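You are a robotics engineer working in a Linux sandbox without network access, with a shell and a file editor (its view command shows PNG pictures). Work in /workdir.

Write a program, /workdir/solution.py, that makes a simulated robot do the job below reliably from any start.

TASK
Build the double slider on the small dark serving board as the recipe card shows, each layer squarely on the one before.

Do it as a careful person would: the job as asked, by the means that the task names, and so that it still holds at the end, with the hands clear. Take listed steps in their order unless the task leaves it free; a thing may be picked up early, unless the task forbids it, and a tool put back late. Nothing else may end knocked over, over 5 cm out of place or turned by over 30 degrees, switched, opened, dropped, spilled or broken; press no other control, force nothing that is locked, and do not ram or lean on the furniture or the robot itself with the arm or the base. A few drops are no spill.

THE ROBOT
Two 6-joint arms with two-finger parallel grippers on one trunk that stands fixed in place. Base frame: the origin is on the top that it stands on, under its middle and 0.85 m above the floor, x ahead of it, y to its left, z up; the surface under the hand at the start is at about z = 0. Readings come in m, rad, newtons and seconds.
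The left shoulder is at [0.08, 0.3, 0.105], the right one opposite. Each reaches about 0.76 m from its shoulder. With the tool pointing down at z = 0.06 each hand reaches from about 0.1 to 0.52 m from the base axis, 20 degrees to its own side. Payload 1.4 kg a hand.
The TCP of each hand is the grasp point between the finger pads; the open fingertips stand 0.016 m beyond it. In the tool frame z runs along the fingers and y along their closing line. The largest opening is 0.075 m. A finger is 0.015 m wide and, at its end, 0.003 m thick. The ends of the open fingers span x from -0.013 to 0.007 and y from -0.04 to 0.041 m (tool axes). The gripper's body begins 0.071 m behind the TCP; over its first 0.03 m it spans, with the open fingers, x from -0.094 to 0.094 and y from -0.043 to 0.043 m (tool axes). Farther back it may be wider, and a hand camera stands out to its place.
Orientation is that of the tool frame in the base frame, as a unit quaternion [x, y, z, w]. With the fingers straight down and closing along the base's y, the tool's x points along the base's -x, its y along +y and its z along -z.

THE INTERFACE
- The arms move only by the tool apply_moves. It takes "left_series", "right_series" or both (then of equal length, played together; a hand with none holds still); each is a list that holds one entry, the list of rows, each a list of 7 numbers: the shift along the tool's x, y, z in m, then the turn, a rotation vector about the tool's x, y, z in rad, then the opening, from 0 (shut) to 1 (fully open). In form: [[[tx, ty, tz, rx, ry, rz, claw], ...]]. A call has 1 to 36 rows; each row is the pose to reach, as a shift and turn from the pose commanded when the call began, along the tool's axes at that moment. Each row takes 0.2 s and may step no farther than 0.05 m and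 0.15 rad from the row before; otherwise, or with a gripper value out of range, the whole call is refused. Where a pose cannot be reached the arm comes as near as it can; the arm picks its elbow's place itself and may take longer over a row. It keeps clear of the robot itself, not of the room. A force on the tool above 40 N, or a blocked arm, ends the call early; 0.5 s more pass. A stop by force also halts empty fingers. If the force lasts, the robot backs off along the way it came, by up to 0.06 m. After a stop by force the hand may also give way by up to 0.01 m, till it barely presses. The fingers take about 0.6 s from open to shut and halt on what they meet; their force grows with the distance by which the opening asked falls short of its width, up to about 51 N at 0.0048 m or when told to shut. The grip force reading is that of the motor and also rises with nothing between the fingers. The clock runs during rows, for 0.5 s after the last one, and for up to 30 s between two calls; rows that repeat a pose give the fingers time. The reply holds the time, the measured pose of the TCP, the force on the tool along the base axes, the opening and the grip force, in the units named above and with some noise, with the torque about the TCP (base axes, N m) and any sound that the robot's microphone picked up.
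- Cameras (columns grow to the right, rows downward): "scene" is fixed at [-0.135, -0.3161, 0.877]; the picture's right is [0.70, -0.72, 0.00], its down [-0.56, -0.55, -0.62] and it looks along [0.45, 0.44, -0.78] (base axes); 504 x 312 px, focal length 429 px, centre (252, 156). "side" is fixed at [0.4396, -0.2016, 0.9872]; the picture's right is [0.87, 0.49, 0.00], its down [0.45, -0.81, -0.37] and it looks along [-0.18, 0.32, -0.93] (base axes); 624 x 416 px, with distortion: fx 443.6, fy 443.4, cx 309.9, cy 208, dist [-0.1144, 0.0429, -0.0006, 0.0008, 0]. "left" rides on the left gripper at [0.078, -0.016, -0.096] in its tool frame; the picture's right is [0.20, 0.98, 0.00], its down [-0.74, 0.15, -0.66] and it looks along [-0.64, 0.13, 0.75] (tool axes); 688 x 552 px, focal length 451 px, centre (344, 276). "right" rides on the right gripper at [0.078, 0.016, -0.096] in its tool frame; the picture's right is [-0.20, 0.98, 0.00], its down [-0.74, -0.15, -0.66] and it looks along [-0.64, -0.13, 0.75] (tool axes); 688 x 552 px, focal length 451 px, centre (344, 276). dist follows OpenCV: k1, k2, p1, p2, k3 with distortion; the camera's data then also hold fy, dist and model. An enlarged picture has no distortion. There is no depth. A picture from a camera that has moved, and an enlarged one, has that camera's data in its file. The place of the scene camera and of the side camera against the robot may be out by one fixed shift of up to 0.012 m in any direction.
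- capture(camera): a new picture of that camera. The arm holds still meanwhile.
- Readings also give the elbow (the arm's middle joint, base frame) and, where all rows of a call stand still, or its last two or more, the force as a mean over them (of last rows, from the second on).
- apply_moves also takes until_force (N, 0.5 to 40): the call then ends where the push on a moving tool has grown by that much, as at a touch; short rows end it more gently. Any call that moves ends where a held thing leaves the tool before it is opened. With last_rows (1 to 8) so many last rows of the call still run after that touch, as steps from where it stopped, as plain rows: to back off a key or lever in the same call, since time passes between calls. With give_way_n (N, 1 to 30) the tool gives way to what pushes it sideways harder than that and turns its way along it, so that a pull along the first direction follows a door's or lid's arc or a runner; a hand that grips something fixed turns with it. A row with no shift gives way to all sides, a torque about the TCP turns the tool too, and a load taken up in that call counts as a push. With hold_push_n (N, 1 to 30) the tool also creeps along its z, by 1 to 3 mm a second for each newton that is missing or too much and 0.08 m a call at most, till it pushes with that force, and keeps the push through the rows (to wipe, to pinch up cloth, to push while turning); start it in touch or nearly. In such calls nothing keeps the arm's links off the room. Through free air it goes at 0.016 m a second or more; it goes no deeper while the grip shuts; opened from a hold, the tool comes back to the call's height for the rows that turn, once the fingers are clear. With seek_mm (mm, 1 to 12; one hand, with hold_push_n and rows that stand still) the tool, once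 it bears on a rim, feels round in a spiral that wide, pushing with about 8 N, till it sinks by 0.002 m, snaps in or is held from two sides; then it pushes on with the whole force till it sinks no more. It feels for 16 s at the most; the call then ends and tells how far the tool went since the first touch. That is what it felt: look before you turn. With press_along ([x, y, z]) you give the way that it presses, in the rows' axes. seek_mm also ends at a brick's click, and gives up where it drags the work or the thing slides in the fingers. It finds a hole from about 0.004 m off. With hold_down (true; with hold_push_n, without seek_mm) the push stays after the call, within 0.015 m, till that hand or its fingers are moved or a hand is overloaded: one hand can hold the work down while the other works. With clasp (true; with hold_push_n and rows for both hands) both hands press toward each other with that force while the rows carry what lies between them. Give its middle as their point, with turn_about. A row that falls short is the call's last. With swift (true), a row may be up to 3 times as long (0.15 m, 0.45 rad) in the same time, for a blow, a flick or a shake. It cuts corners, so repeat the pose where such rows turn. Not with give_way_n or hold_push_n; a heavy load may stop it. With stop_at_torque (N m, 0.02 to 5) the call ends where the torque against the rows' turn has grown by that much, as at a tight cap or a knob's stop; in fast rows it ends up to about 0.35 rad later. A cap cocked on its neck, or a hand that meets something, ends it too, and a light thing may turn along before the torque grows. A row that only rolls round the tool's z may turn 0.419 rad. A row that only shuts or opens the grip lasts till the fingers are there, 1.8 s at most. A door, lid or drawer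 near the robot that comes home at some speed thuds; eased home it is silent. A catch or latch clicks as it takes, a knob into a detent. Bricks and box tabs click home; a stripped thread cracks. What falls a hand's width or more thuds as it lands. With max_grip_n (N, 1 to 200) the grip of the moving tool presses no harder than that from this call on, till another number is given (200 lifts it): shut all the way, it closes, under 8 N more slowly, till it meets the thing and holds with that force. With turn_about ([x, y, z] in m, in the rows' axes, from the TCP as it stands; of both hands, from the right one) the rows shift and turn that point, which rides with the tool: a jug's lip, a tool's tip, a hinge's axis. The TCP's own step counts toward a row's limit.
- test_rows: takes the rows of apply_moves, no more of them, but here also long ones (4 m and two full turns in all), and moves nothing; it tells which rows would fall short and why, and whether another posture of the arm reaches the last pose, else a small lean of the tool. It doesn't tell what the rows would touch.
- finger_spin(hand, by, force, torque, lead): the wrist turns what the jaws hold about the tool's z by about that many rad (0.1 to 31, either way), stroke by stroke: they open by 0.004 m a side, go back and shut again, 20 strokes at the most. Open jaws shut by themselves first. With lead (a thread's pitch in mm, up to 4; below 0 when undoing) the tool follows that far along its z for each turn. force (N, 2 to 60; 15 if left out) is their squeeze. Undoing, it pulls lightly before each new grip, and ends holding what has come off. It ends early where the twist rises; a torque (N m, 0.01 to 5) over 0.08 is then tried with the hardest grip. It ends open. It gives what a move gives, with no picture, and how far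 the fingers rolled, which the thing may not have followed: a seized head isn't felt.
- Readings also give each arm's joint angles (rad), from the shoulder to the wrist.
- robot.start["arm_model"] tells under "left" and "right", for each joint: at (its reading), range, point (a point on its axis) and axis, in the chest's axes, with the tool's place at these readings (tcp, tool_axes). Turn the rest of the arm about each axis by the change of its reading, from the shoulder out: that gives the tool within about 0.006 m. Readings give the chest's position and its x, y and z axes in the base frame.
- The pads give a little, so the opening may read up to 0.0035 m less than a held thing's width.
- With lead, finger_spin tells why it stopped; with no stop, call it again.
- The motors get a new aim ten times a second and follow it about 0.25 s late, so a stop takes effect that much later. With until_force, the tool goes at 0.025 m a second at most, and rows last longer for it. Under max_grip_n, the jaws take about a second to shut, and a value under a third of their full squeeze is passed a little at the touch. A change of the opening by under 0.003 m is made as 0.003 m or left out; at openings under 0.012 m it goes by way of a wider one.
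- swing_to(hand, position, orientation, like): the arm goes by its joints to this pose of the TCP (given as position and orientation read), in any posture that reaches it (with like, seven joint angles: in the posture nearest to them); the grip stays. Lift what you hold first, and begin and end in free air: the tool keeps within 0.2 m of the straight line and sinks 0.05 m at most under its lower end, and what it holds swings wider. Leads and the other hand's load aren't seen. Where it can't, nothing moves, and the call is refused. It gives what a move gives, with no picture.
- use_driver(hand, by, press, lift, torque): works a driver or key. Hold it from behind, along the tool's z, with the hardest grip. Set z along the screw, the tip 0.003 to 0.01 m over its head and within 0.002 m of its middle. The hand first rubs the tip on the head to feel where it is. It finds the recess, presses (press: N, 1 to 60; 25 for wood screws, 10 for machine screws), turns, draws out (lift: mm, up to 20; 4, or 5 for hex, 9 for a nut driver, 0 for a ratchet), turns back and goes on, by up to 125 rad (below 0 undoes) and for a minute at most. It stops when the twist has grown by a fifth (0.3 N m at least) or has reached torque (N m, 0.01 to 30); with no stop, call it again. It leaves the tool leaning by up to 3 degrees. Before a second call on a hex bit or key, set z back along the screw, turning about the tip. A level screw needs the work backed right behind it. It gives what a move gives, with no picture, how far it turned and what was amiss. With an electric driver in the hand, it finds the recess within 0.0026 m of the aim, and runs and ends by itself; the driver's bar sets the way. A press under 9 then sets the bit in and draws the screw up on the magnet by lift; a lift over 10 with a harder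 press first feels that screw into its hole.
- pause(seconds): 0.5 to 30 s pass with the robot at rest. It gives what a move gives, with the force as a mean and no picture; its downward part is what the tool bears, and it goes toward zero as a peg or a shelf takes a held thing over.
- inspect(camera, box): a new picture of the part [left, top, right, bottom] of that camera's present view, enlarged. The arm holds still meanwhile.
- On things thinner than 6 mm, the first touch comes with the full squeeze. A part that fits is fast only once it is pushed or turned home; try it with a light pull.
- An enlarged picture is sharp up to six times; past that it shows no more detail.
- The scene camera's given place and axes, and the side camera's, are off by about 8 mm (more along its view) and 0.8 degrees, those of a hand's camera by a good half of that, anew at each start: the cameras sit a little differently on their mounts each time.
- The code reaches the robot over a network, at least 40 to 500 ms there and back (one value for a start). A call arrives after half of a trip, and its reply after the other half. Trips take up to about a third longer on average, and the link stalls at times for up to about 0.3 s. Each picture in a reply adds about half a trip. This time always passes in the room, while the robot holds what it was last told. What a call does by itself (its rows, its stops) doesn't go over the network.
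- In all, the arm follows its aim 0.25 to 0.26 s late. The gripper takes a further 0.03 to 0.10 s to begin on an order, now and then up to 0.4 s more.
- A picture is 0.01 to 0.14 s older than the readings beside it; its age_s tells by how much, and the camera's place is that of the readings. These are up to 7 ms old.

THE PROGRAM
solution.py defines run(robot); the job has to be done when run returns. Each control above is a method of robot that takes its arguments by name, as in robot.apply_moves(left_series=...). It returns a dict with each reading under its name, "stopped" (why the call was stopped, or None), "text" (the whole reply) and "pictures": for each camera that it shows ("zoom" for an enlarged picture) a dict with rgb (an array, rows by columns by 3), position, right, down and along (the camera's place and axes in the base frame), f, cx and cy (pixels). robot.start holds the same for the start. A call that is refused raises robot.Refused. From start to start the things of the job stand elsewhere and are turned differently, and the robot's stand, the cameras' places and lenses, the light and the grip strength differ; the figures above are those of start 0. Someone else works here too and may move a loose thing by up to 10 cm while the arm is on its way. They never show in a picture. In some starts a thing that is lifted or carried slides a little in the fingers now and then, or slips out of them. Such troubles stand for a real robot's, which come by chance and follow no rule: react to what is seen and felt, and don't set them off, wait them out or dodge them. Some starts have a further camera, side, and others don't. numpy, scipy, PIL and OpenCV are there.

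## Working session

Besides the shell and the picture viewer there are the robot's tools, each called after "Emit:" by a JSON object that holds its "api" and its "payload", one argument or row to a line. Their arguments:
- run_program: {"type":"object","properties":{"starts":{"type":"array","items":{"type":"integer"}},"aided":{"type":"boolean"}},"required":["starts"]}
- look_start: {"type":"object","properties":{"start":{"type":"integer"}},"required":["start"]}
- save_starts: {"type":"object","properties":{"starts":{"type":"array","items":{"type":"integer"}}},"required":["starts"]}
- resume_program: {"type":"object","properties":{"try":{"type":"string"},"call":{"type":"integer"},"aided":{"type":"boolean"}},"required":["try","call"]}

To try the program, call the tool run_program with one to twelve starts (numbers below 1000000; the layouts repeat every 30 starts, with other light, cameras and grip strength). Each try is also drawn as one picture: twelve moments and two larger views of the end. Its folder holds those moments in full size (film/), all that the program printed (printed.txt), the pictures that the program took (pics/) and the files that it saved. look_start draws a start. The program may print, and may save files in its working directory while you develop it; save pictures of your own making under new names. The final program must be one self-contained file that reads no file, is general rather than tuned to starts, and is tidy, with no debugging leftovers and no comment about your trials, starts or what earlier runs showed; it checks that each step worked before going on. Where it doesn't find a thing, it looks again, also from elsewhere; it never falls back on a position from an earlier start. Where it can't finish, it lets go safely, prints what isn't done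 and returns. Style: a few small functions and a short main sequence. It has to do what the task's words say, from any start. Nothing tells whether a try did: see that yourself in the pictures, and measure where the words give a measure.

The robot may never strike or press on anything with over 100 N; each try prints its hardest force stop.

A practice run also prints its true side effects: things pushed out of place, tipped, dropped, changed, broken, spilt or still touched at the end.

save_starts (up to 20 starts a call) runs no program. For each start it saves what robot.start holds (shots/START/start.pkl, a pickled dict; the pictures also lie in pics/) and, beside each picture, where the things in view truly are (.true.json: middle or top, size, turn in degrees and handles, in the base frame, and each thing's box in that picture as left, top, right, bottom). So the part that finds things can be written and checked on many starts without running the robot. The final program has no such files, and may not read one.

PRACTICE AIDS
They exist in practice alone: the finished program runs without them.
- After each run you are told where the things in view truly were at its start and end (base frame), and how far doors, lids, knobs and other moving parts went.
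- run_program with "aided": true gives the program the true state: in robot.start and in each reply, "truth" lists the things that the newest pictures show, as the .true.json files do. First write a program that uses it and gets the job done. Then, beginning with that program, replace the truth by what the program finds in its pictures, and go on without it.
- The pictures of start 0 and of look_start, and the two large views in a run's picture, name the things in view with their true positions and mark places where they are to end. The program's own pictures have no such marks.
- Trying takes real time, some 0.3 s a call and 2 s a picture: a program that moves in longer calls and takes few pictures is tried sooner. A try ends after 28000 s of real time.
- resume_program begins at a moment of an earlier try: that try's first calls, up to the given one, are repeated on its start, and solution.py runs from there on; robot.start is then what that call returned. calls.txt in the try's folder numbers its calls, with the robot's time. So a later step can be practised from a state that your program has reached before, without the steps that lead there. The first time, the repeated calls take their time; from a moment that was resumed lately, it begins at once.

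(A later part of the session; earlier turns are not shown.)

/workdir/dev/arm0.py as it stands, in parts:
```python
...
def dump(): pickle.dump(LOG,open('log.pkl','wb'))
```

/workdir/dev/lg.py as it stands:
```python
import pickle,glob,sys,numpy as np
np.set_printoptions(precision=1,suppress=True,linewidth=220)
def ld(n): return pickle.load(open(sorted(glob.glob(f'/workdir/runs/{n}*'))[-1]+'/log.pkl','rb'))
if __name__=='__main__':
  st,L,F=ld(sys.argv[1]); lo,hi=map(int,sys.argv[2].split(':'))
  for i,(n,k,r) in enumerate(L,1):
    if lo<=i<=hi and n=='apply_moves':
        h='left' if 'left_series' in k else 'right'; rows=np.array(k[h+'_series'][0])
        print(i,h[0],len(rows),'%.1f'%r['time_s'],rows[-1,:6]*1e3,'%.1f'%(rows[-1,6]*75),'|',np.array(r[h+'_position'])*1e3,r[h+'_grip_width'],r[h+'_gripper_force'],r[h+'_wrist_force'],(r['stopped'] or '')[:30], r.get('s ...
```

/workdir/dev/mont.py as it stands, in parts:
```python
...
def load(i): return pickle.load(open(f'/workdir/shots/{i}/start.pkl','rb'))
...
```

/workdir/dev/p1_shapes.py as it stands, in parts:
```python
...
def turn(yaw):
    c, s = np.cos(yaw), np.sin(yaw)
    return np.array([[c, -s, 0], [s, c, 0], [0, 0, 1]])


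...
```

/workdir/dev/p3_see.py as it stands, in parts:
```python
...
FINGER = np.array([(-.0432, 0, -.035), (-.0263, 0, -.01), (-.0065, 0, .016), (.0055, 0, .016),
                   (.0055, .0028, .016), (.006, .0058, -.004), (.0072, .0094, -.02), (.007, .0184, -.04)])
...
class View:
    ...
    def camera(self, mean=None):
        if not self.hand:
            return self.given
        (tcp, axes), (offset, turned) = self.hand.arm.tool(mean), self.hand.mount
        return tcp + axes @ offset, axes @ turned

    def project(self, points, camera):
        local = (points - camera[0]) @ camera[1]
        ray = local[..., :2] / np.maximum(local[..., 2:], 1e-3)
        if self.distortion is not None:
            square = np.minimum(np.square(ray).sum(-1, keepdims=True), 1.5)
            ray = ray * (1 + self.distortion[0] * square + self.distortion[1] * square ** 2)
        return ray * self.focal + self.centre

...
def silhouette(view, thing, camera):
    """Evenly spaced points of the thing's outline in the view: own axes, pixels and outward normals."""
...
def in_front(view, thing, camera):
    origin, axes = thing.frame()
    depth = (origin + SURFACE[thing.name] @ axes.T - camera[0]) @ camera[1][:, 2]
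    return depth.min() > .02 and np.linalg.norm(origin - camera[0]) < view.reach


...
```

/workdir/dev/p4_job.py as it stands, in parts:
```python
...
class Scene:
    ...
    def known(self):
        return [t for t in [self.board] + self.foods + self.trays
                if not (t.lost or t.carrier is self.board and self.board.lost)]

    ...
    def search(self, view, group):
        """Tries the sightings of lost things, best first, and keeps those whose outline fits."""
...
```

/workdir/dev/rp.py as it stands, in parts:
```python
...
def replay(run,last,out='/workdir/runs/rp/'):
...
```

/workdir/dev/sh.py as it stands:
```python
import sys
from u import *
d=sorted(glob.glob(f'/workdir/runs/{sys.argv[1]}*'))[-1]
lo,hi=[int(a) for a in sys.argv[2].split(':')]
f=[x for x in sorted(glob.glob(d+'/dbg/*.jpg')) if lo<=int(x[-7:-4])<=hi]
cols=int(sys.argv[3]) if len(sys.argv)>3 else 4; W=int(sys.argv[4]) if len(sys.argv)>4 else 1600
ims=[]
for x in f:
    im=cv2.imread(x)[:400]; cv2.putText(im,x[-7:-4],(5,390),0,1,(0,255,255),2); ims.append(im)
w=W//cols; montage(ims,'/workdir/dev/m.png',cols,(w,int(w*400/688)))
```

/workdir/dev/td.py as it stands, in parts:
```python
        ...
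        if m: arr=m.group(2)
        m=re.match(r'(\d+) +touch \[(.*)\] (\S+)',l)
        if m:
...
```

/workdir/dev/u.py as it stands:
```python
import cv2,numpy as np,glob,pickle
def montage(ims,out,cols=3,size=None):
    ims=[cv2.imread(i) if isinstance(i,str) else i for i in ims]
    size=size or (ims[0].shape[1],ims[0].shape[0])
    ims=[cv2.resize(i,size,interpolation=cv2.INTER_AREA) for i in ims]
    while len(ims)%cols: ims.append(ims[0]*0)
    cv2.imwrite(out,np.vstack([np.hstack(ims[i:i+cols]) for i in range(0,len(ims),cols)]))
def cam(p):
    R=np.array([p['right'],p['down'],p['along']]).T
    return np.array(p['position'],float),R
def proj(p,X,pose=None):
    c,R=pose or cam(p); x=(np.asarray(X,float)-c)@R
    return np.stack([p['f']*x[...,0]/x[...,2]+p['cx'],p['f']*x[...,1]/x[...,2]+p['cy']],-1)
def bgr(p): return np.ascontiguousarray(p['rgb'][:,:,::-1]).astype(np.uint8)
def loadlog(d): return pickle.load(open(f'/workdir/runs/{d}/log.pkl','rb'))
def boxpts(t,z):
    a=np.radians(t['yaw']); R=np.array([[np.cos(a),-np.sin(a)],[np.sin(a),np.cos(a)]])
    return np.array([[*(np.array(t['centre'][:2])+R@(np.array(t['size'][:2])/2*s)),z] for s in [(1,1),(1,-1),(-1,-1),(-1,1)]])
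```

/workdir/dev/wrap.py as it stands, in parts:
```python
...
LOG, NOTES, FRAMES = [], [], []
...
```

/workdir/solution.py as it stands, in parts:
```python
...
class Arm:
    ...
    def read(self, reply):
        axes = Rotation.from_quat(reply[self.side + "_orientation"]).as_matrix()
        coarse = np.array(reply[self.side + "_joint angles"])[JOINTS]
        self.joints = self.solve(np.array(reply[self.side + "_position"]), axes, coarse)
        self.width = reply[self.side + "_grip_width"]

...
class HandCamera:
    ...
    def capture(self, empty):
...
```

```bash
cd /workdir/dev; cat wrap.py | head -60; cat > tj.py <<'E'
import sys,pickle,glob,numpy as np
np.set_printoptions(precision=1,suppress=True,linewidth=200)
d=glob.glob(f'/workdir/runs/{sys.argv[1]}*')[0]; lo,hi=map(int,sys.argv[2].split(':')); s=sys.argv[3]
L=pickle.load(open(d+'/log.pkl','rb'))
for i,e in enumerate(L):
    if lo<=i<=hi:
        r=e[2]
        if s+'_position' in r:
            rows=e[1].get(s+'_series') if isinstance(e[1],dict) else None
            print(i,e[0],np.array(r[s+'_position'])*1e3,np.array(r[s+'_wrist_force']),np.round(np.array(r[s+'_joint angles'])*1e3),round(r[s+'_grip_width']*1e3,1),None if rows is None else np.array(rows[0][-1][:3])*1e3)
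E
python3 tj.py 049_start75 55:70 left; python3 tj.py 049_start75 84:97 left;  python3 tj.py 049_start75 113:125 left
```

```text
# ======== development wrapper
import pickle, traceback, os, re
LOG, NOTES, FRAMES = [], [], []
np.set_printoptions(precision=1, suppress=True, linewidth=200)
def note(*a):
    NOTES.append('%d ' % len(LOG) + ' '.join('%.4g' % x if isinstance(x, float) else str(x) for x in a))
def debug(world, view, support, gone={}):
    view.arm = view.hand.arm
    note('  look', view.arm.side[0], *['%s %.2f/%.2f' % (t.name[:3], *s) for t, s in support.items()], *['GONE-%s %.2f/%.2f' % (t.name, *s) for t, s in gone.items()])
    cam = view.camera(); im = (255 * (np.clip(view.rgb[:, :, ::-1], 0, 255) / 255) ** .7).astype(np.uint8).copy()
    for t in world.known():
        o, a = t.frame()
        if ((o + SURFACE[t.name] @ a.T - cam[0]) @ cam[1][:, 2]).min() < .02: continue
        px = silhouette(view, t, cam)[1]
        col = (128, 128, 128) if t not in support else (255, 255, 0) if support[t][0] > .5 else (255, 0, 255)
        cv2.polylines(im, [(np.clip(px, -2e3, 2e3) * 16).astype(np.int32)], True, col, 1, cv2.LINE_AA, 4)
    cv2.putText(im, '%d %s' % (len(LOG), view.arm.side), (5, 540), 0, 1, (0, 255, 255), 2)
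    os.makedirs(OUT + 'dbg', exist_ok=True); cv2.imwrite(OUT + 'dbg/%03d.jpg' % len(LOG), im[:, :], [1, 85])
    FRAMES.append((len(LOG), view.arm.side, view.arm.tool(), [(t.name, t.position, t.yaw, type(t.carrier).__name__) for t in world.known()]))
OUT = ''
class Rec:
    def __init__(s, r): s.r = r; s.start = r.start; s.Refused = r.Refused; s.first = r.start
    def __getattr__(s, n):
        def f(**k):
            rep = getattr(s.r, n)(**k); LOG.append((n, k, rep))
            if n == 'apply_moves':
                for l in rep['text'].split('\n'):
                    if not re.match(r'(time_s|head pan|left_|right_|chest|stops so far|(left|right) joints allow)', l): note('SAYS', l[:170])
            return rep
        return f
_run = run
def run(robot):
    try: _run(Rec(robot))
    except Exception: note(traceback.format_exc()); print(traceback.format_exc()[-600:])
    finally:
        open(OUT + 'notes.txt', 'w').write('\n'.join(NOTES) + '\n')
        if not OUT: pickle.dump((robot.start, LOG, FRAMES), open('log.pkl', 'wb'))
```

```bash
cd /workdir/dev; sed -i "s/L=pickle.load(open(d+'\/log.pkl','rb'))/L=pickle.load(open(d+'\/log.pkl','rb'))[1]/; s/enumerate(L)/enumerate(L,1)/" tj.py
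python3 tj.py 049_start75 58:68 left; python3 tj.py 049_start75 85:96 left;  python3 tj.py 049_start75 114:124 left; python3 tj.py 037_start75 60:69 left
```

```text
58 apply_moves [328.9 149.   40.1] [ 1.3  1.5 -4. ] [  548.   173.     0.  1960.   960.  1382. -1374.] 71.9 [-1.7 -1.3 -3.8]
60 apply_moves [326.1 148.4  31. ] [1.2 0.8 3.4] [  560.   176.     0.  1993.   922.  1393. -1367.] 71.9 [ 5.9 -9.3 25.7]
61 apply_moves [329.4 148.3  31. ] [-6.6  2.6 -0.7] [  552.   185.     0.  1983.   923.  1389. -1368.] 71.9 [-2.3 11.8 -7.1]
62 apply_moves [328.8 146.9  31.5] [ 4.9 -2.1  1.5] [  559.   182.     0.  1984.   920.  1389. -1372.] 71.9 [-3.5 -8.3 -2.4]
64 apply_moves [328.2 146.6  30.9] [1.3 1.  4.6] [  559.   182.     0.  1988.   918.  1389. -1374.] 71.9 [ 2.5 -1.7 10.8]
65 apply_moves [328.1 146.4  30.7] [1.7 0.6 6.5] [  559.   182.     0.  1988.   918.  1389. -1372.] 71.9 [ 0.2 -0.   1.2]
66 apply_moves [328.2 146.6  30.7] [2.9 0.1 7.1] [  559.   182.     0.  1988.   916.  1389. -1374.] 71.9 [ 0.2 -0.   1.2]
67 apply_moves [327.5 147.8  29.9] [0.3 0.4 5.9] [  559.   182.     0.  1991.   918.  1391. -1377.] 19.8 [0. 0. 0.]
68 apply_moves [339.2 173.7  70.4] [ 5.1 -3.8 -0.1] [  464.   129.     0.  1885.  1089.  1382. -1468.] 19.8 [ 22.5  -2.5 -59. ]
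85 apply_moves [325.7 150.5  32.1] [-3.9  3.2 -0.9] [  560.   162.     0.  2007.   913.  1401. -1356.] 71.6 [-2.1  4.4 -7. ]
86 apply_moves [328.2 148.7  34.6] [-1.   1.6 -2.7] [  560.   161.     0.  1998.   911.  1403. -1356.] 71.6 [-3.6  8.3 -9.4]
88 apply_moves [327.7 148.4  34.4] [ 4.9 -2.2  0.6] [  562.   161.     0.  1998.   911.  1401. -1354.] 71.6 [  3.2 -10.3   6.3]
89 apply_moves [326.4 149.2  32.9] [ 5.1 -0.5  0.3] [  562.   159.     0.  2005.   908.  1401. -1354.] 71.6 [ 0.1 -0.4  0.2]
91 apply_moves [326.3 149.1  32. ] [1.3 1.5 3.4] [  564.   161.     0.  2009.   902.  1401. -1349.] 71.6 [ 2.4 -2.6 10.9]
92 apply_moves [326.8 148.5  30.4] [0.  2.3 3.9] [  564.   166.     0.  2011.   895.  1401. -1347.] 71.6 [ 0.2 -0.1  1.2]
93 apply_moves [326.9 148.5  30.2] [-0.8  2.2  4. ] [  564.   166.     0.  2011.   894.  1401. -1347.] 71.6 [ 0.2 -0.1  1.2]
94 apply_moves [326.9 148.5  30.1] [-1.   1.1  6.3] [  564.   166.     0.  2011.   894.  1403. -1347.] 71.6 [ 0.2 -0.1  1.2]
95 apply_moves [330.8 147.5  29.4] [1.  0.9 5. ] [  565.   168.     0.  2012.   878.  1412. -1347.] 15.8 [0. 0. 0.]
96 apply_moves [336.5 175.8  72.7] [ 5.8 -4.   1.2] [  469.   106.     0.  1902.  1080.  1398. -1443.] 15.8 [ 21.3  -1.4 -59.2]
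114 apply_moves [358.4 121.8  32.6] [0.4 2.4 2.3] [  583.   309.     0.  1822.   937.  1410. -1321.] 71.6 [ 1.2 -4.7 21.2]
115 apply_moves [358.9 122.   34.2] [-6.1  4.7 -1.9] [  583.   311.     0.  1810.   949.  1412. -1323.] 71.6 [ 0.3  4.9 -7.6]
117 apply_moves [359.2 121.6  33.8] [-0.3  1.7  4. ] [  583.   311.     0.  1812.   946.  1412. -1321.] 71.6 [ 2.4 -4.3  7.8]
118 apply_moves [358.3 122.   31.8] [1.1 0.4 3. ] [  583.   311.     0.  1819.   941.  1412. -1321.] 71.6 [ 0.2 -0.1  1.2]
119 apply_moves [358.7 121.8  30.9] [-0.1  1.   3.4] [  585.   314.     0.  1820.   934.  1412. -1321.] 71.6 [ 0.2 -0.1  1.2]
120 apply_moves [359.  121.6  29.9] [-0.6  1.2  3.9] [  585.   316.     0.  1822.   930.  1412. -1321.] 71.6 [ 0.2 -0.1  1.2]
121 apply_moves [359.  121.5  29.2] [-0.1  0.3  2.7] [  585.   318.     0.  1822.   930.  1412. -1321.] 71.6 [ 0.2 -0.1  1.2]
122 apply_moves [359.1 121.6  29.1] [1.9 0.3 6.2] [  583.   318.     0.  1824.   929.  1412. -1323.] 71.6 [ 0.2 -0.1  1.2]
123 apply_moves [362.3 122.5  29.4] [-2.2  2.7  4.3] [  585.   318.     0.  1822.   920.  1428. -1316.] 13.5 [0. 0. 0.]
124 apply_moves [361.7 123.4  54. ] [ 0.3  0.  -1.3] [  579.   293.     0.  1752.  1021.  1422. -1321.] 12.9 [ 22.1  -1.2 -62.9]
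61 apply_moves [328.  151.1  31. ] [0.5 1.6 3.9] [  492.   168.     0.  2002.   922.  1288. -1433.] 70.9 [  6.9 -13.8  22.7]
62 apply_moves [329.3 150.6  31.1] [-5.1  4.6 -0.4] [  492.   171.     0.  1998.   922.  1288. -1433.] 70.9 [-3.9 10.6 -6.9]
63 apply_moves [329.6 149.1  32.6] [ 0.5  0.5 -3.2] [  496.   169.     0.  1995.   922.  1288. -1429.] 70.9 [-6.9  2.  -8.7]
65 apply_moves [329.  148.1  31.6] [2.1 1.2 4.4] [  497.   171.     0.  1997.   918.  1286. -1429.] 70.9 [  6.9 -12.4  16.3]
66 apply_moves [329.  148.1  31.3] [1.2 2.2 5.3] [  497.   171.     0.  1997.   916.  1286. -1428.] 70.9 [ 0.4 -0.   1.1]
67 apply_moves [329.  148.1  31.2] [0.1 2.3 7. ] [  499.   171.     0.  1997.   916.  1286. -1428.] 70.9 [ 0.4 -0.   1.1]
68 apply_moves [328.6 148.7  30.1] [-1.6  1.3  5.9] [  499.   173.     0.  2000.   915.  1290. -1421.] 18.2 [0. 0. 0.]
69 apply_moves [328.6 148.8  30. ] [-0.6 -0.9  6.8] [  499.   173.     0.  2000.   913.  1292. -1419.] 18.2 [0. 0. 0.]
```

```bash
cd /workdir/dev; cat x6.py | head -40; echo ------; cat x11.py; echo -----; cat rp.py; cat build.sh b.sh
```

```text
def tr(robot, name, arm):
    t = sorted([t for t in LOG[-1][2]['truth'] if name in t['name']], key=lambda t: np.linalg.norm(np.array(t['centre']) - arm.pose.tip))
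    if not t: return None
    t = t[0]; p = arm.pose; c = (np.array(t['own_corners']) - p.tip) @ turn(p.yaw) * 1e3
    f = c[np.argsort(c[:, 0])]; l = c[np.argsort(c[:, 1])]; d = f[2:].mean(0) - f[:2].mean(0)
    return 'top%d %s c%s tilt %d roll %d' % (round(t['top_z'] * 1e3), t['lies_open'], np.round((np.array(t['centre']) - p.tip) @ turn(p.yaw) * 1e3), np.degrees(np.arctan2(d[2], d[0])), (l[2:].mean(0) - l[:2].mean(0))[2])

def trial(scene, k, home, lean, gap, back=0):
    robot, food = scene.robot, scene.foods[k]
    scene.locate(food); scene.locate_tray(food)
    arm = min(scene.arms, key=lambda a: np.linalg.norm(a.pivots[0] - food.position))
    wide = approach_opening(food)
    scene.use(arm); arm.fingers(wide)
    pose = next(p for p in grip_poses(scene, arm, food, lean) if arm.reaches(p))
    aim = lambda: shifted(min(grip_poses(scene, arm, food, lean), key=lambda p: abs(wrap(p.yaw - pose.yaw))), back)
    ok = approach(scene, arm, aim, [food], .035, .012)
    at = aim(); home.setdefault(k, at.tip + back * turn(at.yaw)[:, 0]); T = lambda: tr(robot, food.name, arm)
    touched = arm.touch_down(); z = arm.pose.tip[2]
    arm.fingers(gap, 10); a = '%.1f ' % (arm.width * 1e3) + T()
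    food.lost = True
    arm.move(shifted(at, height=.06), stride=.008); b = T()
    br = arm.bearing(at.tip) + .5 * np.sign(arm.pivots[0, 1])
    for h in (.06, .05, .07, .055):
        arm.move(Pose(np.r_[arm.pivots[0, :2] + (.33 + h) * turn(br)[:2, 0], h], br, .3), stride=.018)
    debug(scene, scene.cameras[arm].capture(False), {}); c = T()
    arm.move(shifted(at, height=.06), stride=.018)
    arm.settle(shifted(at._replace(tip=np.r_[home[k][:2], z + .005]), back), stride=.008); d = T()
    arm.fingers(wide); e = T()
    arm.move(shifted(arm.pose, height=.03), shifted(at, .03, .06), stride=.01); note('X', food.name[:3], lean, gap, ok and touched, '| closed', a, '| lift', b, '| lean', c, '| left', e)
    scene.look(arm)

def run(robot):
    scene = Scene(robot); home = {}
    scene.locate(scene.foods[1]); scene.locate(scene.foods[4])
    for k, lean, gap in ((1, .15, .020), (1, .15, .017), (1, .15, .0135), (1, .15, .020), (4, .15, .022), (4, .15, .019), (4, .15, .016)):
        trial(scene, k, home, lean, gap)
------
import numpy as np
from scipy.spatial.transform import Rotation as R
def run(robot):
    s=robot.start; side=min(('left','right'),key=lambda a:s[a+'_grip_width']); w=s[side+'_grip_width']
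    ax=R.from_quat(s[side+'_orientation']).as_matrix(); yaw=np.arctan2(-ax[0,1],ax[1,1]); u=np.array([np.cos(yaw),np.sin(yaw)]); v=np.array([-u[1],u[0]])
    def tell(tag):
        T=robot.capture(camera=side)['truth']; h=[t for t in T if 'heel' in t['name']]; l=[t for t in T if 'lettuce' in t['name']]
        if h and l:
            e=(np.array(l[0]['centre'])-h[0]['centre'])*1e3; print(tag,'%.1f %.1f z %.1f'%(e[:2]@u,e[:2]@v,e[2]))
    z0=s[side+'_position'][2]; down=ax.T@[0,0,-.0012]
    i=0; r=s
    for i in range(0):
        r=robot.apply_moves(**{side+'_series':[[[*down,0,0,0,.02/.075]]*2]},max_grip_n=10)
        if z0-r[side+'_position'][2]>.0022: break
    print('sank',i,z0-r[side+'_position'][2])
    tell('before')
    for lo,hi in((.024,.037),(.040,.053),(.056,.077)):
        rows=[[0]*6+[min(1,o/.075)] for o in np.arange(lo,hi,.004) for _ in (0,1)]
        r=robot.apply_moves(**{side+'_series':[rows]},max_grip_n=3.5); tell('%.3f t%.1f'%(r[side+'_grip_width'],r['time_s']-s['time_s']))
-----
"""perception replay with grips: rp.py RUN last [first printed]"""
import sys,os,shutil,glob
from lg import *
src=''.join(open(f).read() for f in('p1_shapes.py','p2_arm.py','p3_see.py','p4_job.py','wrap.py'))
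exec(src)
def replay(run,last,out='/workdir/runs/rp/'):
    global OUT
    st,L,F=ld(run); OUT=out; shutil.rmtree(out,ignore_errors=True); os.makedirs(out); LOG.clear(); NOTES.clear()
    ev=[l.split() for l in open(sorted(glob.glob(f'/workdir/runs/{run}*'))[-1]+'/notes.txt')]
    ev=[w for w in ev if len(w)>1 and w[1] in('taken','release','stacked')]
    class R:
        start=st
        def capture(s,camera): return LOG[-1][2]
    sc=Scene(R())
    for n,k,r in L[:last]:
        LOG.append((n,k,r))
        if n=='apply_moves': sc.busy=sc.arms['right_series' in k]; sc.busy.read(r)
        elif n=='capture' and k['camera'] in('left','right'): sc.look(sc.arms[k['camera']=='right'])
        for w in ev:
            if int(w[0])==len(LOG):
                f=sc.foods[int(w[-1])]
                if w[1]=='taken': sc.grasp(sc.busy,f)
                elif w[1]=='release': sc.lay_on_stack(f,f.position); sc.taken=None
                else: sc.stack.append(f); note('stacked',f.name,f.lost,(f.position-np.r_[sc.stack_axis(),0])*1e3)
    return sc
if __name__=='__main__':
    sc=replay(sys.argv[1],int(sys.argv[2])); print('\n'.join(l for l in NOTES if int(l.split()[0])>=int((sys.argv+[0])[3]) and 'fill 0' != l[-6:]))
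cd /workdir/dev; cat "$@" wrap.py > ../solution.py; python3 -c "import ast;ast.parse(open('../solution.py').read())"
sh /workdir/dev/build.sh p1_shapes.py p2_arm.py p3_see.py p4_job.py
```

```bash
cd /workdir/dev; python3 - <<'E'
import pickle,numpy as np
L=pickle.load(open('../runs/049_start75/log.pkl','rb'))[1]
calls=[(L[i][0],L[i][1]) for i in range(63,68)]
src='''import numpy as np
from scipy.spatial.transform import Rotation as R
CALLS=%r
np.set_printoptions(precision=1,suppress=True)
def run(robot):
    def tell(tag):
        r=robot.capture(camera='left'); ax=R.from_quat(r['left_orientation']).as_matrix()
        for l in r['truth']:
            if 'lettuce' in l['name']: print(tag,np.array(l['centre'])*1e3,np.array(l['size'])*1e3 if 'size' in l else '',l['top_z'],l['lies_open'],'tcp',np.array(r['left_position'])*1e3)
    tell('start')
    for i,(n,k) in enumerate(CALLS):
        r=getattr(robot,n)(**k)
        if i>=2: tell('%%d w%%.1f'%%(i,r['left_grip_width']*1e3))
''' % calls
open('x14.py','w').write(src); open('../solution.py','w').write(src)
print([ (n,len(k['left_series'][0]),k.get('max_grip_n')) for n,k in calls])
E
```

```text
[('apply_moves', 1, None), ('apply_moves', 1, None), ('apply_moves', 1, None), ('apply_moves', 3, 10), ('apply_moves', 13, None)]
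```

Emit:
{"api": "resume_program", "payload": {
  "try": "049_start75",
  "call": 63,
  "aided": true
}}

```text
start 75: the program crashed; ended at 118 s after 1 calls; force stops 0; side effects: slider cold tray is still touched; picture: runs/050_start75/film.png
truly, at the start (base frame, m): slider heel middle [0.227, -0.211, 0.012]; lettuce leaf middle [0.326, 0.155, 0.013], its own corners [[0.31, 0.186, 0.013], [0.295, 0.138, 0.013], [0.341, 0.125, 0.013], [0.356, 0.171, 0.013]], 100% lying open; tomato slice middle [0.24, 0.181, 0.017]; slider patty middle [0.227, -0.291, 0.011]; slider patty middle [0.318, -0.288, 0.01]; cheddar slice middle [0.216, 0.105, 0.013], its own corners [[0.199, 0.138, 0.013], [0.183, 0.088, 0.013], [0.234, 0.072, 0.013], [0.25, 0.123, 0.013]], 100% lying open; cheddar slice middle [0.302, 0.078, 0.013], its own corners [[0.282, 0.11, 0.013], [0.27, 0.059, 0.013], [0.322, 0.046, 0.013], [0.334, 0.098, 0.013]], 100% lying open; slider crown middle [0.317, -0.212, 0.015]; serving board middle [0.39, -0.076, 0.01], turned -1.0 degrees; bun tray middle [0.271, -0.25, 0.006], turned -91.0 degrees; garnish tray middle [0.271, 0.13, 0.006], turned -107.0 degrees; recipe card middle [0.606, -0.069, 0.133], turned -82.0 degrees
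truly, at the end (base frame, m): slider heel middle [0.391, -0.076, 0.028]; lettuce leaf middle [0.326, 0.155, 0.013], its own corners [[0.31, 0.186, 0.013], [0.295, 0.138, 0.013], [0.341, 0.125, 0.013], [0.356, 0.171, 0.013]], 100% lying open; tomato slice middle [0.24, 0.181, 0.017]; slider patty middle [0.227, -0.291, 0.011]; slider patty middle [0.318, -0.288, 0.01]; cheddar slice middle [0.216, 0.105, 0.013], its own corners [[0.199, 0.138, 0.013], [0.183, 0.088, 0.013], [0.234, 0.072, 0.013], [0.25, 0.123, 0.013]], 100% lying open; cheddar slice middle [0.302, 0.078, 0.013], its own corners [[0.282, 0.11, 0.013], [0.27, 0.059, 0.013], [0.322, 0.046, 0.013], [0.334, 0.098, 0.013]], 100% lying open; slider crown middle [0.317, -0.212, 0.015]; serving board middle [0.39, -0.076, 0.01], turned -1.0 degrees; garnish tray middle [0.271, 0.13, 0.006], turned -107.0 degrees; bun tray middle [0.271, -0.25, 0.006], turned -91.0 degrees; recipe card middle [0.606, -0.069, 0.133], turned -82.0 degrees
Traceback (most recent call last):
  File "solution.py", line 10, in run
    tell('start')
    ~~~~^^^^^^^^^
  File "solution.py", line 7, in tell
    r=robot.capture(camera='left'); ax=R.from_quat(r['left_orientation']).as_matrix()
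                                                   ~^^^^^^^^^^^^^^^^^^^^
KeyError: 'left_orientation'
```

```bash
cd /workdir/dev; python3 - <<'E'
s=open('x14.py').read()
s=s.replace("; ax=R.from_quat(r['left_orientation']).as_matrix()","").replace(",'tcp',np.array(r['left_position'])*1e3",",(np.array(l['own_corners'])*1e3).round().tolist()")
open('x14.py','w').write(s); open('../solution.py','w').write(s)
E
```

```text
(no output)
```

Emit:
{"api": "resume_program", "payload": {
  "try": "049_start75",
  "call": 63,
  "aided": true
}}

```text
start 75: the program ran to its end; ended at 128 s after 9 calls; force stops 0; side effects: none; picture: runs/051_start75/film.png
truly, at the start (base frame, m): slider heel middle [0.227, -0.211, 0.012]; lettuce leaf middle [0.326, 0.155, 0.013], its own corners [[0.31, 0.186, 0.013], [0.295, 0.138, 0.013], [0.341, 0.125, 0.013], [0.356, 0.171, 0.013]], 100% lying open; tomato slice middle [0.24, 0.181, 0.017]; slider patty middle [0.227, -0.291, 0.011]; slider patty middle [0.318, -0.288, 0.01]; cheddar slice middle [0.216, 0.105, 0.013], its own corners [[0.199, 0.138, 0.013], [0.183, 0.088, 0.013], [0.234, 0.072, 0.013], [0.25, 0.123, 0.013]], 100% lying open; cheddar slice middle [0.302, 0.078, 0.013], its own corners [[0.282, 0.11, 0.013], [0.27, 0.059, 0.013], [0.322, 0.046, 0.013], [0.334, 0.098, 0.013]], 100% lying open; slider crown middle [0.317, -0.212, 0.015]; serving board middle [0.39, -0.076, 0.01], turned -1.0 degrees; bun tray middle [0.271, -0.25, 0.006], turned -91.0 degrees; garnish tray middle [0.271, 0.13, 0.006], turned -107.0 degrees; recipe card middle [0.606, -0.069, 0.133], turned -82.0 degrees
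truly, at the end (base frame, m): slider heel middle [0.391, -0.076, 0.028]; lettuce leaf middle [0.321, 0.155, 0.018], its own corners [[0.305, 0.184, 0.012], [0.294, 0.135, 0.012], [0.334, 0.127, 0.016], [0.346, 0.174, 0.016]], 100% lying open; tomato slice middle [0.239, 0.181, 0.017]; slider patty middle [0.227, -0.291, 0.011]; slider patty middle [0.318, -0.288, 0.01]; cheddar slice middle [0.216, 0.105, 0.013], its own corners [[0.198, 0.138, 0.013], [0.182, 0.087, 0.013], [0.233, 0.072, 0.013], [0.249, 0.123, 0.013]], 100% lying open; cheddar slice middle [0.302, 0.079, 0.013], its own corners [[0.282, 0.11, 0.013], [0.27, 0.059, 0.013], [0.322, 0.047, 0.013], [0.334, 0.099, 0.013]], 100% lying open; slider crown middle [0.317, -0.212, 0.015]; serving board middle [0.39, -0.076, 0.01], turned -1.0 degrees; garnish tray middle [0.27, 0.13, 0.006], turned -107.0 degrees; bun tray middle [0.271, -0.25, 0.006], turned -91.0 degrees; recipe card middle [0.606, -0.069, 0.133], turned -82.0 degrees
start [326. 155.  13.]  0.014 1.0 [[310.0, 186.0, 13.0], [295.0, 138.0, 13.0], [341.0, 125.0, 13.0], [356.0, 171.0, 13.0]]
2 w71.9 [326. 155.  13.]  0.014 1.0 [[310.0, 186.0, 13.0], [295.0, 138.0, 13.0], [341.0, 125.0, 13.0], [356.0, 171.0, 13.0]]
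3 w19.8 [331. 155.  23.]  0.038 0.5 [[327.0, 181.0, 11.0], [314.0, 133.0, 13.0], [330.0, 130.0, 21.0], [349.0, 173.0, 19.0]]
4 w19.8 [321. 155.  18.]  0.026 1.0 [[305.0, 184.0, 12.0], [294.0, 135.0, 12.0], [334.0, 127.0, 16.0], [346.0, 174.0, 16.0]]
```

```bash
cd /workdir/dev; ls ../runs/051_start75/pics; python3 - <<'E'
import cv2,numpy as np,glob
f=sorted(glob.glob('../runs/051_start75/pics/*left.png'))
ims=[(255*(cv2.imread(x)[:420]/255)**.6).astype(np.uint8) for x in f[-4:]]
cv2.imwrite('m.png',np.vstack([np.hstack([cv2.imread('../runs/049_start75/dbg/063.jpg')[:420],ims[1]]),np.hstack(ims[2:])]))
E
```

```text
082_left.json
082_left.png
083_left.json
083_left.png
087_left.json
087_left.png
090_left.json
090_left.png
092_left.json
092_left.png
```

View /workdir/dev/m.png

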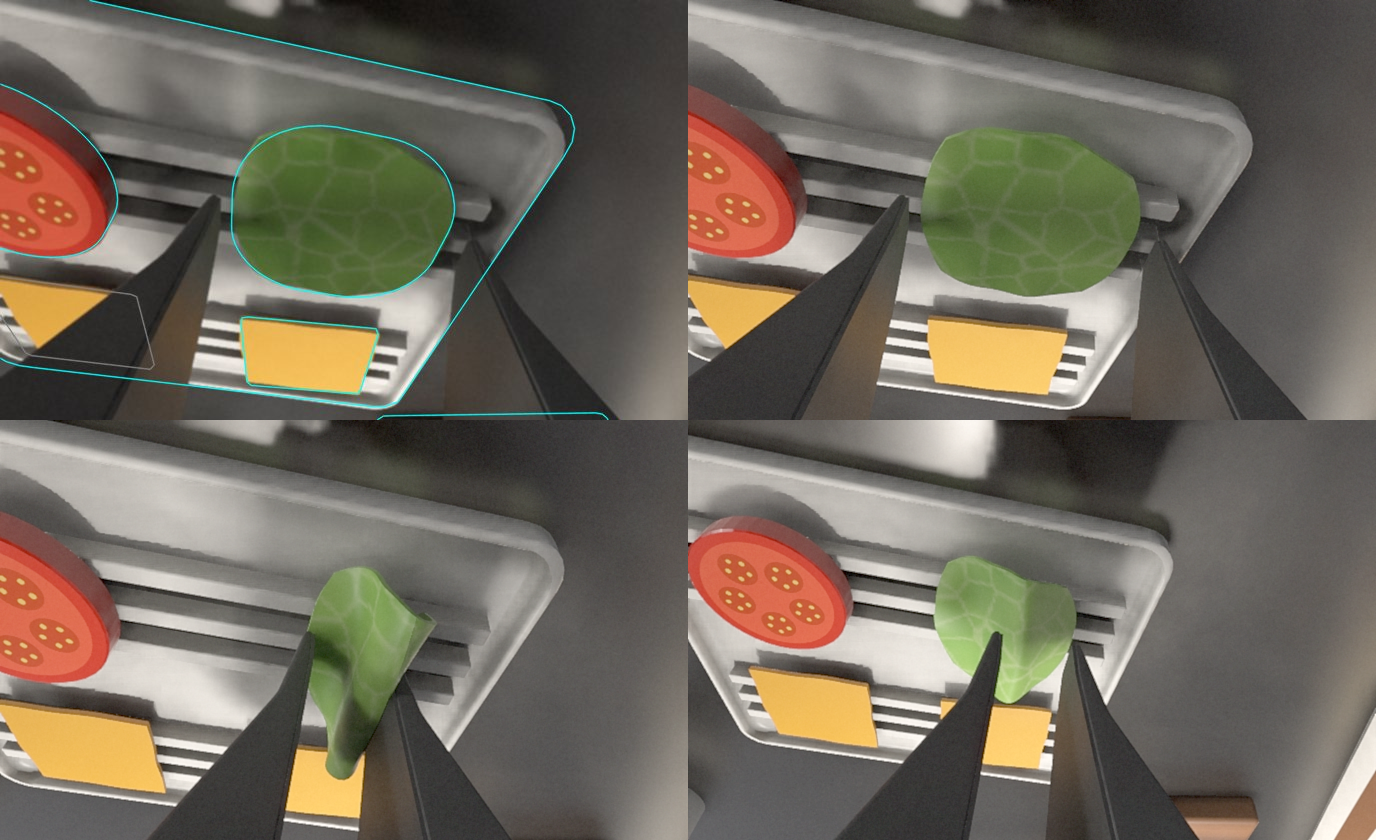

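```bash
cd /workdir/dev; cat > zb.py <<'E'
import sys,rp
from rp import *
V=[]
rp.debug=lambda w,v,s,g={}:(V.append((len(LOG),v,v.hand.mount[0].copy(),v.hand.arm.pose,v.hand.arm.width,w.belief.mean[v.hand.arm.slot].copy(),{t.name:t.position for t in w.known()})))
sc=replay(sys.argv[1],int(sys.argv[2]))
for n,v,m,p,w,e,T in V:
    if v.hand.arm.side=='left': print(n,'mount',(m-v.hand.nominal[0])*1e3,'tip',p.tip*1e3,'lean %.3f'%p.lean,'err',e*1e3,'let',T.get('lettuce',np.zeros(3))*1e3)
n,v,m,p,w,e,T=V[-1]
im=(255*(np.clip(v.rgb[:,:,::-1],0,255)/255)**.6).astype(np.uint8).copy()
im=cv2.resize(im,None,fx=2,fy=2)
for s in (1,-1):
    px=v.project((FINGER+[0,w/2,0])*[1,s,1],v.hand.mount)
    cv2.polylines(im,[((px+.25)*2*16).astype(np.int32)],False,(0,255,255),1,cv2.LINE_AA,4)
for t in sc.known():
    if in_front(v,t,v.camera()):
        cv2.polylines(im,[((silhouette(v,t,v.camera())[1]+.25)*32).astype(np.int32)],True,(255,255,0),1,cv2.LINE_AA,4)
cv2.imwrite('m.png',im[:900])
E
python3 zb.py 049_start75 63
```

```text
50 mount [-2.8  0.4  5.8] tip [225.2 208.4 120.7] lean 0.248 err [ 0.5 -2.  -0.4 -0.3 10.6 -1.9 -2.  -1.3 -4.4] let [332.4 142.5  12. ]
53 mount [-2.6  0.4  5.5] tip [350.3 184.4  69. ] lean 0.109 err [ -9.1 -31.2 -39.8  78.1  45.4  17.3   7.1  -5.8 -13.6] let [334.1 156.6  12.2]
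57 mount [-2.7  0.4  5.5] tip [330.7 162.   21.7] lean 0.157 err [ -0.5 -27.   -6.4  48.7  37.9  33.7   9.1   0.8  -8.1] let [331.9 156.1  12.2]
59 mount [-2.6  0.3  5.5] tip [333.2 156.8  26.1] lean 0.154 err [ -1.1 -25.5  -5.4  48.9  37.3  33.   10.    0.1  -7.2] let [331.8 155.5  12.1]
63 mount [-2.6  0.4  5.7] tip [333.3 155.1  17.5] lean 0.148 err [ -1.5 -23.9  -3.3  47.9  37.3  32.5  10.4  -0.   -6.3] let [331.8 155.2  12. ]
```

View /workdir/dev/m.png

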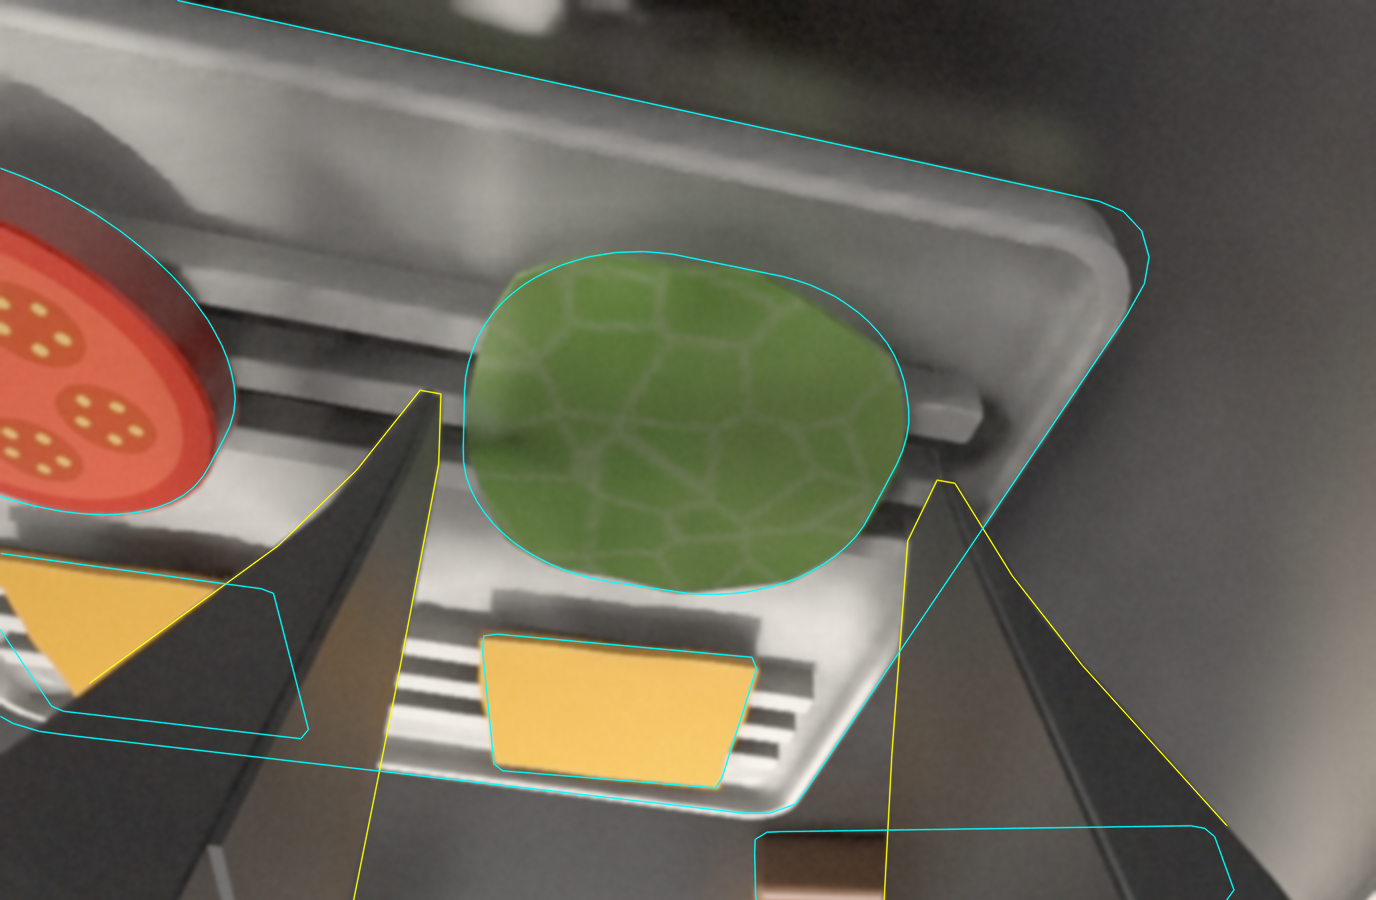

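```bash
cd /workdir/dev; python3 sh.py 049_start75 50:59 2 1400
```

```text
(no output)
```

View /workdir/dev/m.png

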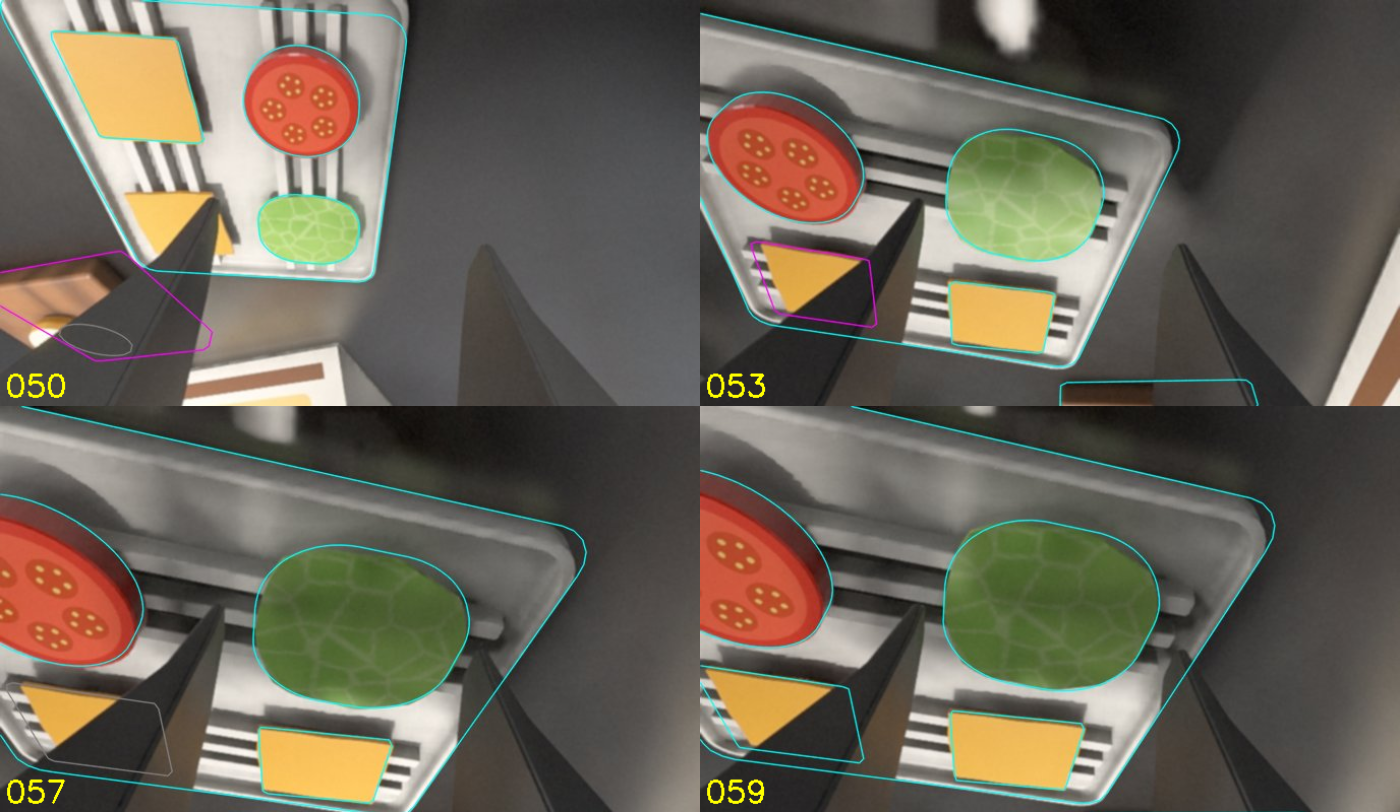

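```bash
cd /workdir/dev; for f in p1_shapes p2_arm p3_see p4_job; do cp $f.py ${f}_v7.py; done
cat > zt.py <<'E'
"""zt.py TAG [patchfile] : estimated tip height at the first lettuce touch, replayed"""
import sys,re,time
import rp
from rp import *
from multiprocessing import Pool
rp.debug=lambda *a,**k:None
if len(sys.argv)>2: exec(open(sys.argv[2]).read(),rp.__dict__)
def one(d):
    n=d.split('/')[-1]; N=open(d+'/notes.txt').read()
    m=re.search(r'(\d+) +touch',N)
    if not m or int(m.group(1))>110: return None
    try: sc=replay(n,int(m.group(1)),'/tmp/zt_%s/'%n)
    except Exception as e: return n,np.nan,np.nan
    p=sc.busy.pose; f=sc.foods[1]
    return n,(p.tip[2]-.006*np.sin(p.lean)-.012)*1e3,((p.tip-f.position)@turn(p.yaw))[0]*1e3
D=[d for d in sorted(glob.glob('/workdir/runs/0[34]*')) if d.split('/')[-1][:3] in('032','034','035','036','037','046','048','049') and os.path.exists(d+'/log.pkl')]
t=time.time()
with Pool(2,maxtasksperchild=2) as P: R=[r for r in P.map(one,D,1) if r]
pickle.dump(R,open('/tmp/zt_%s.pkl'%sys.argv[1],'wb'))
z=np.array([r[1] for r in R]); print(sys.argv[1],len(R),'mean %.2f sd %.2f'%(np.nanmean(z),np.nanstd(z)),'time %.0f'%(time.time()-t))
print(' '.join('%s:%.1f/%.1f'%(r[0].replace('_start','_'),r[1],r[2]) for r in R))
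E
python3 zt.py base
```

```text
base 46 mean 0.35 sd 2.03 time 537
032_31:0.5/-0.9 032_33:-0.0/-0.9 032_44:0.4/-0.2 032_48:0.8/-0.7 032_49:-0.4/0.4 034_10:2.0/0.3 034_13:-0.1/1.1 034_4:-11.0/0.5 034_8:0.0/-0.6 035_32:-0.6/0.3 035_34:0.5/0.5 035_36:0.6/-0.4 035_37:1.0/-1.2 035_38:0.7/0.9 035_39:-1.7/-0.7 036_37:1.6/-0.2 036_40:0.7/-1.1 036_41:0.9/-1.1 036_42:-0.8/0.3 036_43:-0.1/0.6 036_45:1.0/-0.5 037_39:-1.9/-1.8 037_45:3.1/-0.5 037_68:0.6/0.5 037_69:0.2/0.3 037_75:3.8/0.5 037_78:0.1/-1.4 046_62:0.4/0.1 046_66:0.9/-0.4 046_71:-0.6/0.2 046_75:0.5/-0.8 046_78:1.6/-0.9 048_60:-0.4/-0.5 048_63:-0.4/-1.3 048_67:1.0/0.5 048_71:0.3/-0.4 048_75:2.1/0.1 048_78:0.7/-0.4 049_64:1.2/-1.1 049_65:-0.7/-1.0 049_70:0.5/-1.8 049_72:0.6/2.0 049_73:1.3/1.6 049_74:0.5/0.3 049_75:3.9/0.6 049_78:1.0/-0.0
```

```bash
cd /workdir/runs; for r in 037_start45 037_start75 048_start75 046_start75 036_start45 034_start10 037_start39 035_start39 046_start78 036_start37; do echo $r $(grep -m2 'look l' $r/notes.txt | cut -c1-130); done
```

```text
037_start45 38 look l che 1.00/1.00 let 0.97/1.00 tom 0.90/1.00 che 1.00/0.49 tra 0.76/0.76 41 look l hee 1.00/0.46 boa 0.97/0.41 tom 0.95/1.00 let 1.00/1.00 che 0.86/1.00 che 0.44/0.34 tra 0.85/0.74
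037_start75 51 look l boa 0.54/0.17 let 0.97/1.00 che 0.98/1.00 tom 0.88/1.00 tra 0.69/0.74 54 look l hee 0.78/0.38 boa 0.93/0.41 tom 0.92/1.00 let 0.69/1.00 che 0.41/0.35 tra 0.74/0.69 che 0.91/1.00
048_start75 43 look l let 0.97/1.00 che 1.00/1.00 tom 0.88/1.00 tra 0.99/0.54 46 look l tom 1.00/0.88 boa 1.00/0.28 let 0.83/1.00 tra 0.97/0.68 che 0.96/1.00
046_start75 37 look l let 1.00/1.00 che 0.98/1.00 tom 0.90/1.00 39 look l tom 0.96/1.00 che 0.98/1.00 let 1.00/1.00 che 1.00/0.72 tra 1.00/0.53
036_start45 40 look l che 1.00/0.50 che 1.00/1.00 let 1.00/1.00 tom 0.94/1.00 tra 0.73/0.76 43 look l boa 1.00/0.30 tom 0.97/1.00 che 0.56/0.19 let 0.97/1.00 che 1.00/1.00 tra 0.93/0.72
034_start10 44 look l boa 1.00/0.18 let 1.00/0.96 tom 1.00/0.70 che 1.00/0.70 che 1.00/0.64 tra 1.00/0.49 47 look l let 0.84/0.89 GONE-tomato 0.00/0.91 GONE-cheddar 0.00/1.00 GONE-lettuce 0.00/1.00 GONE-tray 0.09/0.81
037_start39 11 look l cro 1.00/0.40 hee 0.82/1.00 boa 0.96/0.96 che 1.00/1.00 let 1.00/0.61 tra 1.00/0.33 42 look l boa 0.70/0.36 che 1.00/1.00 let 0.88/1.00 tra 0.58/0.31 tra 0.98/0.68 tom 0.98/0.81
035_start39 11 look l cro 1.00/0.40 hee 0.79/1.00 boa 0.96/0.95 che 1.00/1.00 let 1.00/0.63 tra 1.00/0.33 87 look l tom 1.00/0.83 boa 0.82/0.14 che 0.98/1.00 let 0.89/1.00 tra 0.79/0.35 tra 0.97/0.64
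046_start78 37 look l boa 0.94/0.40 let 0.98/1.00 che 1.00/0.90 che 1.00/0.68 tom 1.00/0.66 tra 1.00/0.52 40 look l hee 1.00/0.46 tom 0.86/0.79 boa 0.91/0.46 che 0.71/1.00 let 0.74/1.00 tra 0.95/0.67
036_start37 39 look l boa 1.00/0.23 che 1.00/0.86 let 0.93/1.00 tom 1.00/0.60 che 1.00/0.74 tra 1.00/0.47 42 look l hee 0.22/0.38 tom 0.96/0.76 boa 0.75/0.32 let 0.88/1.00 che 0.87/1.00 tra 0.97/0.69
```

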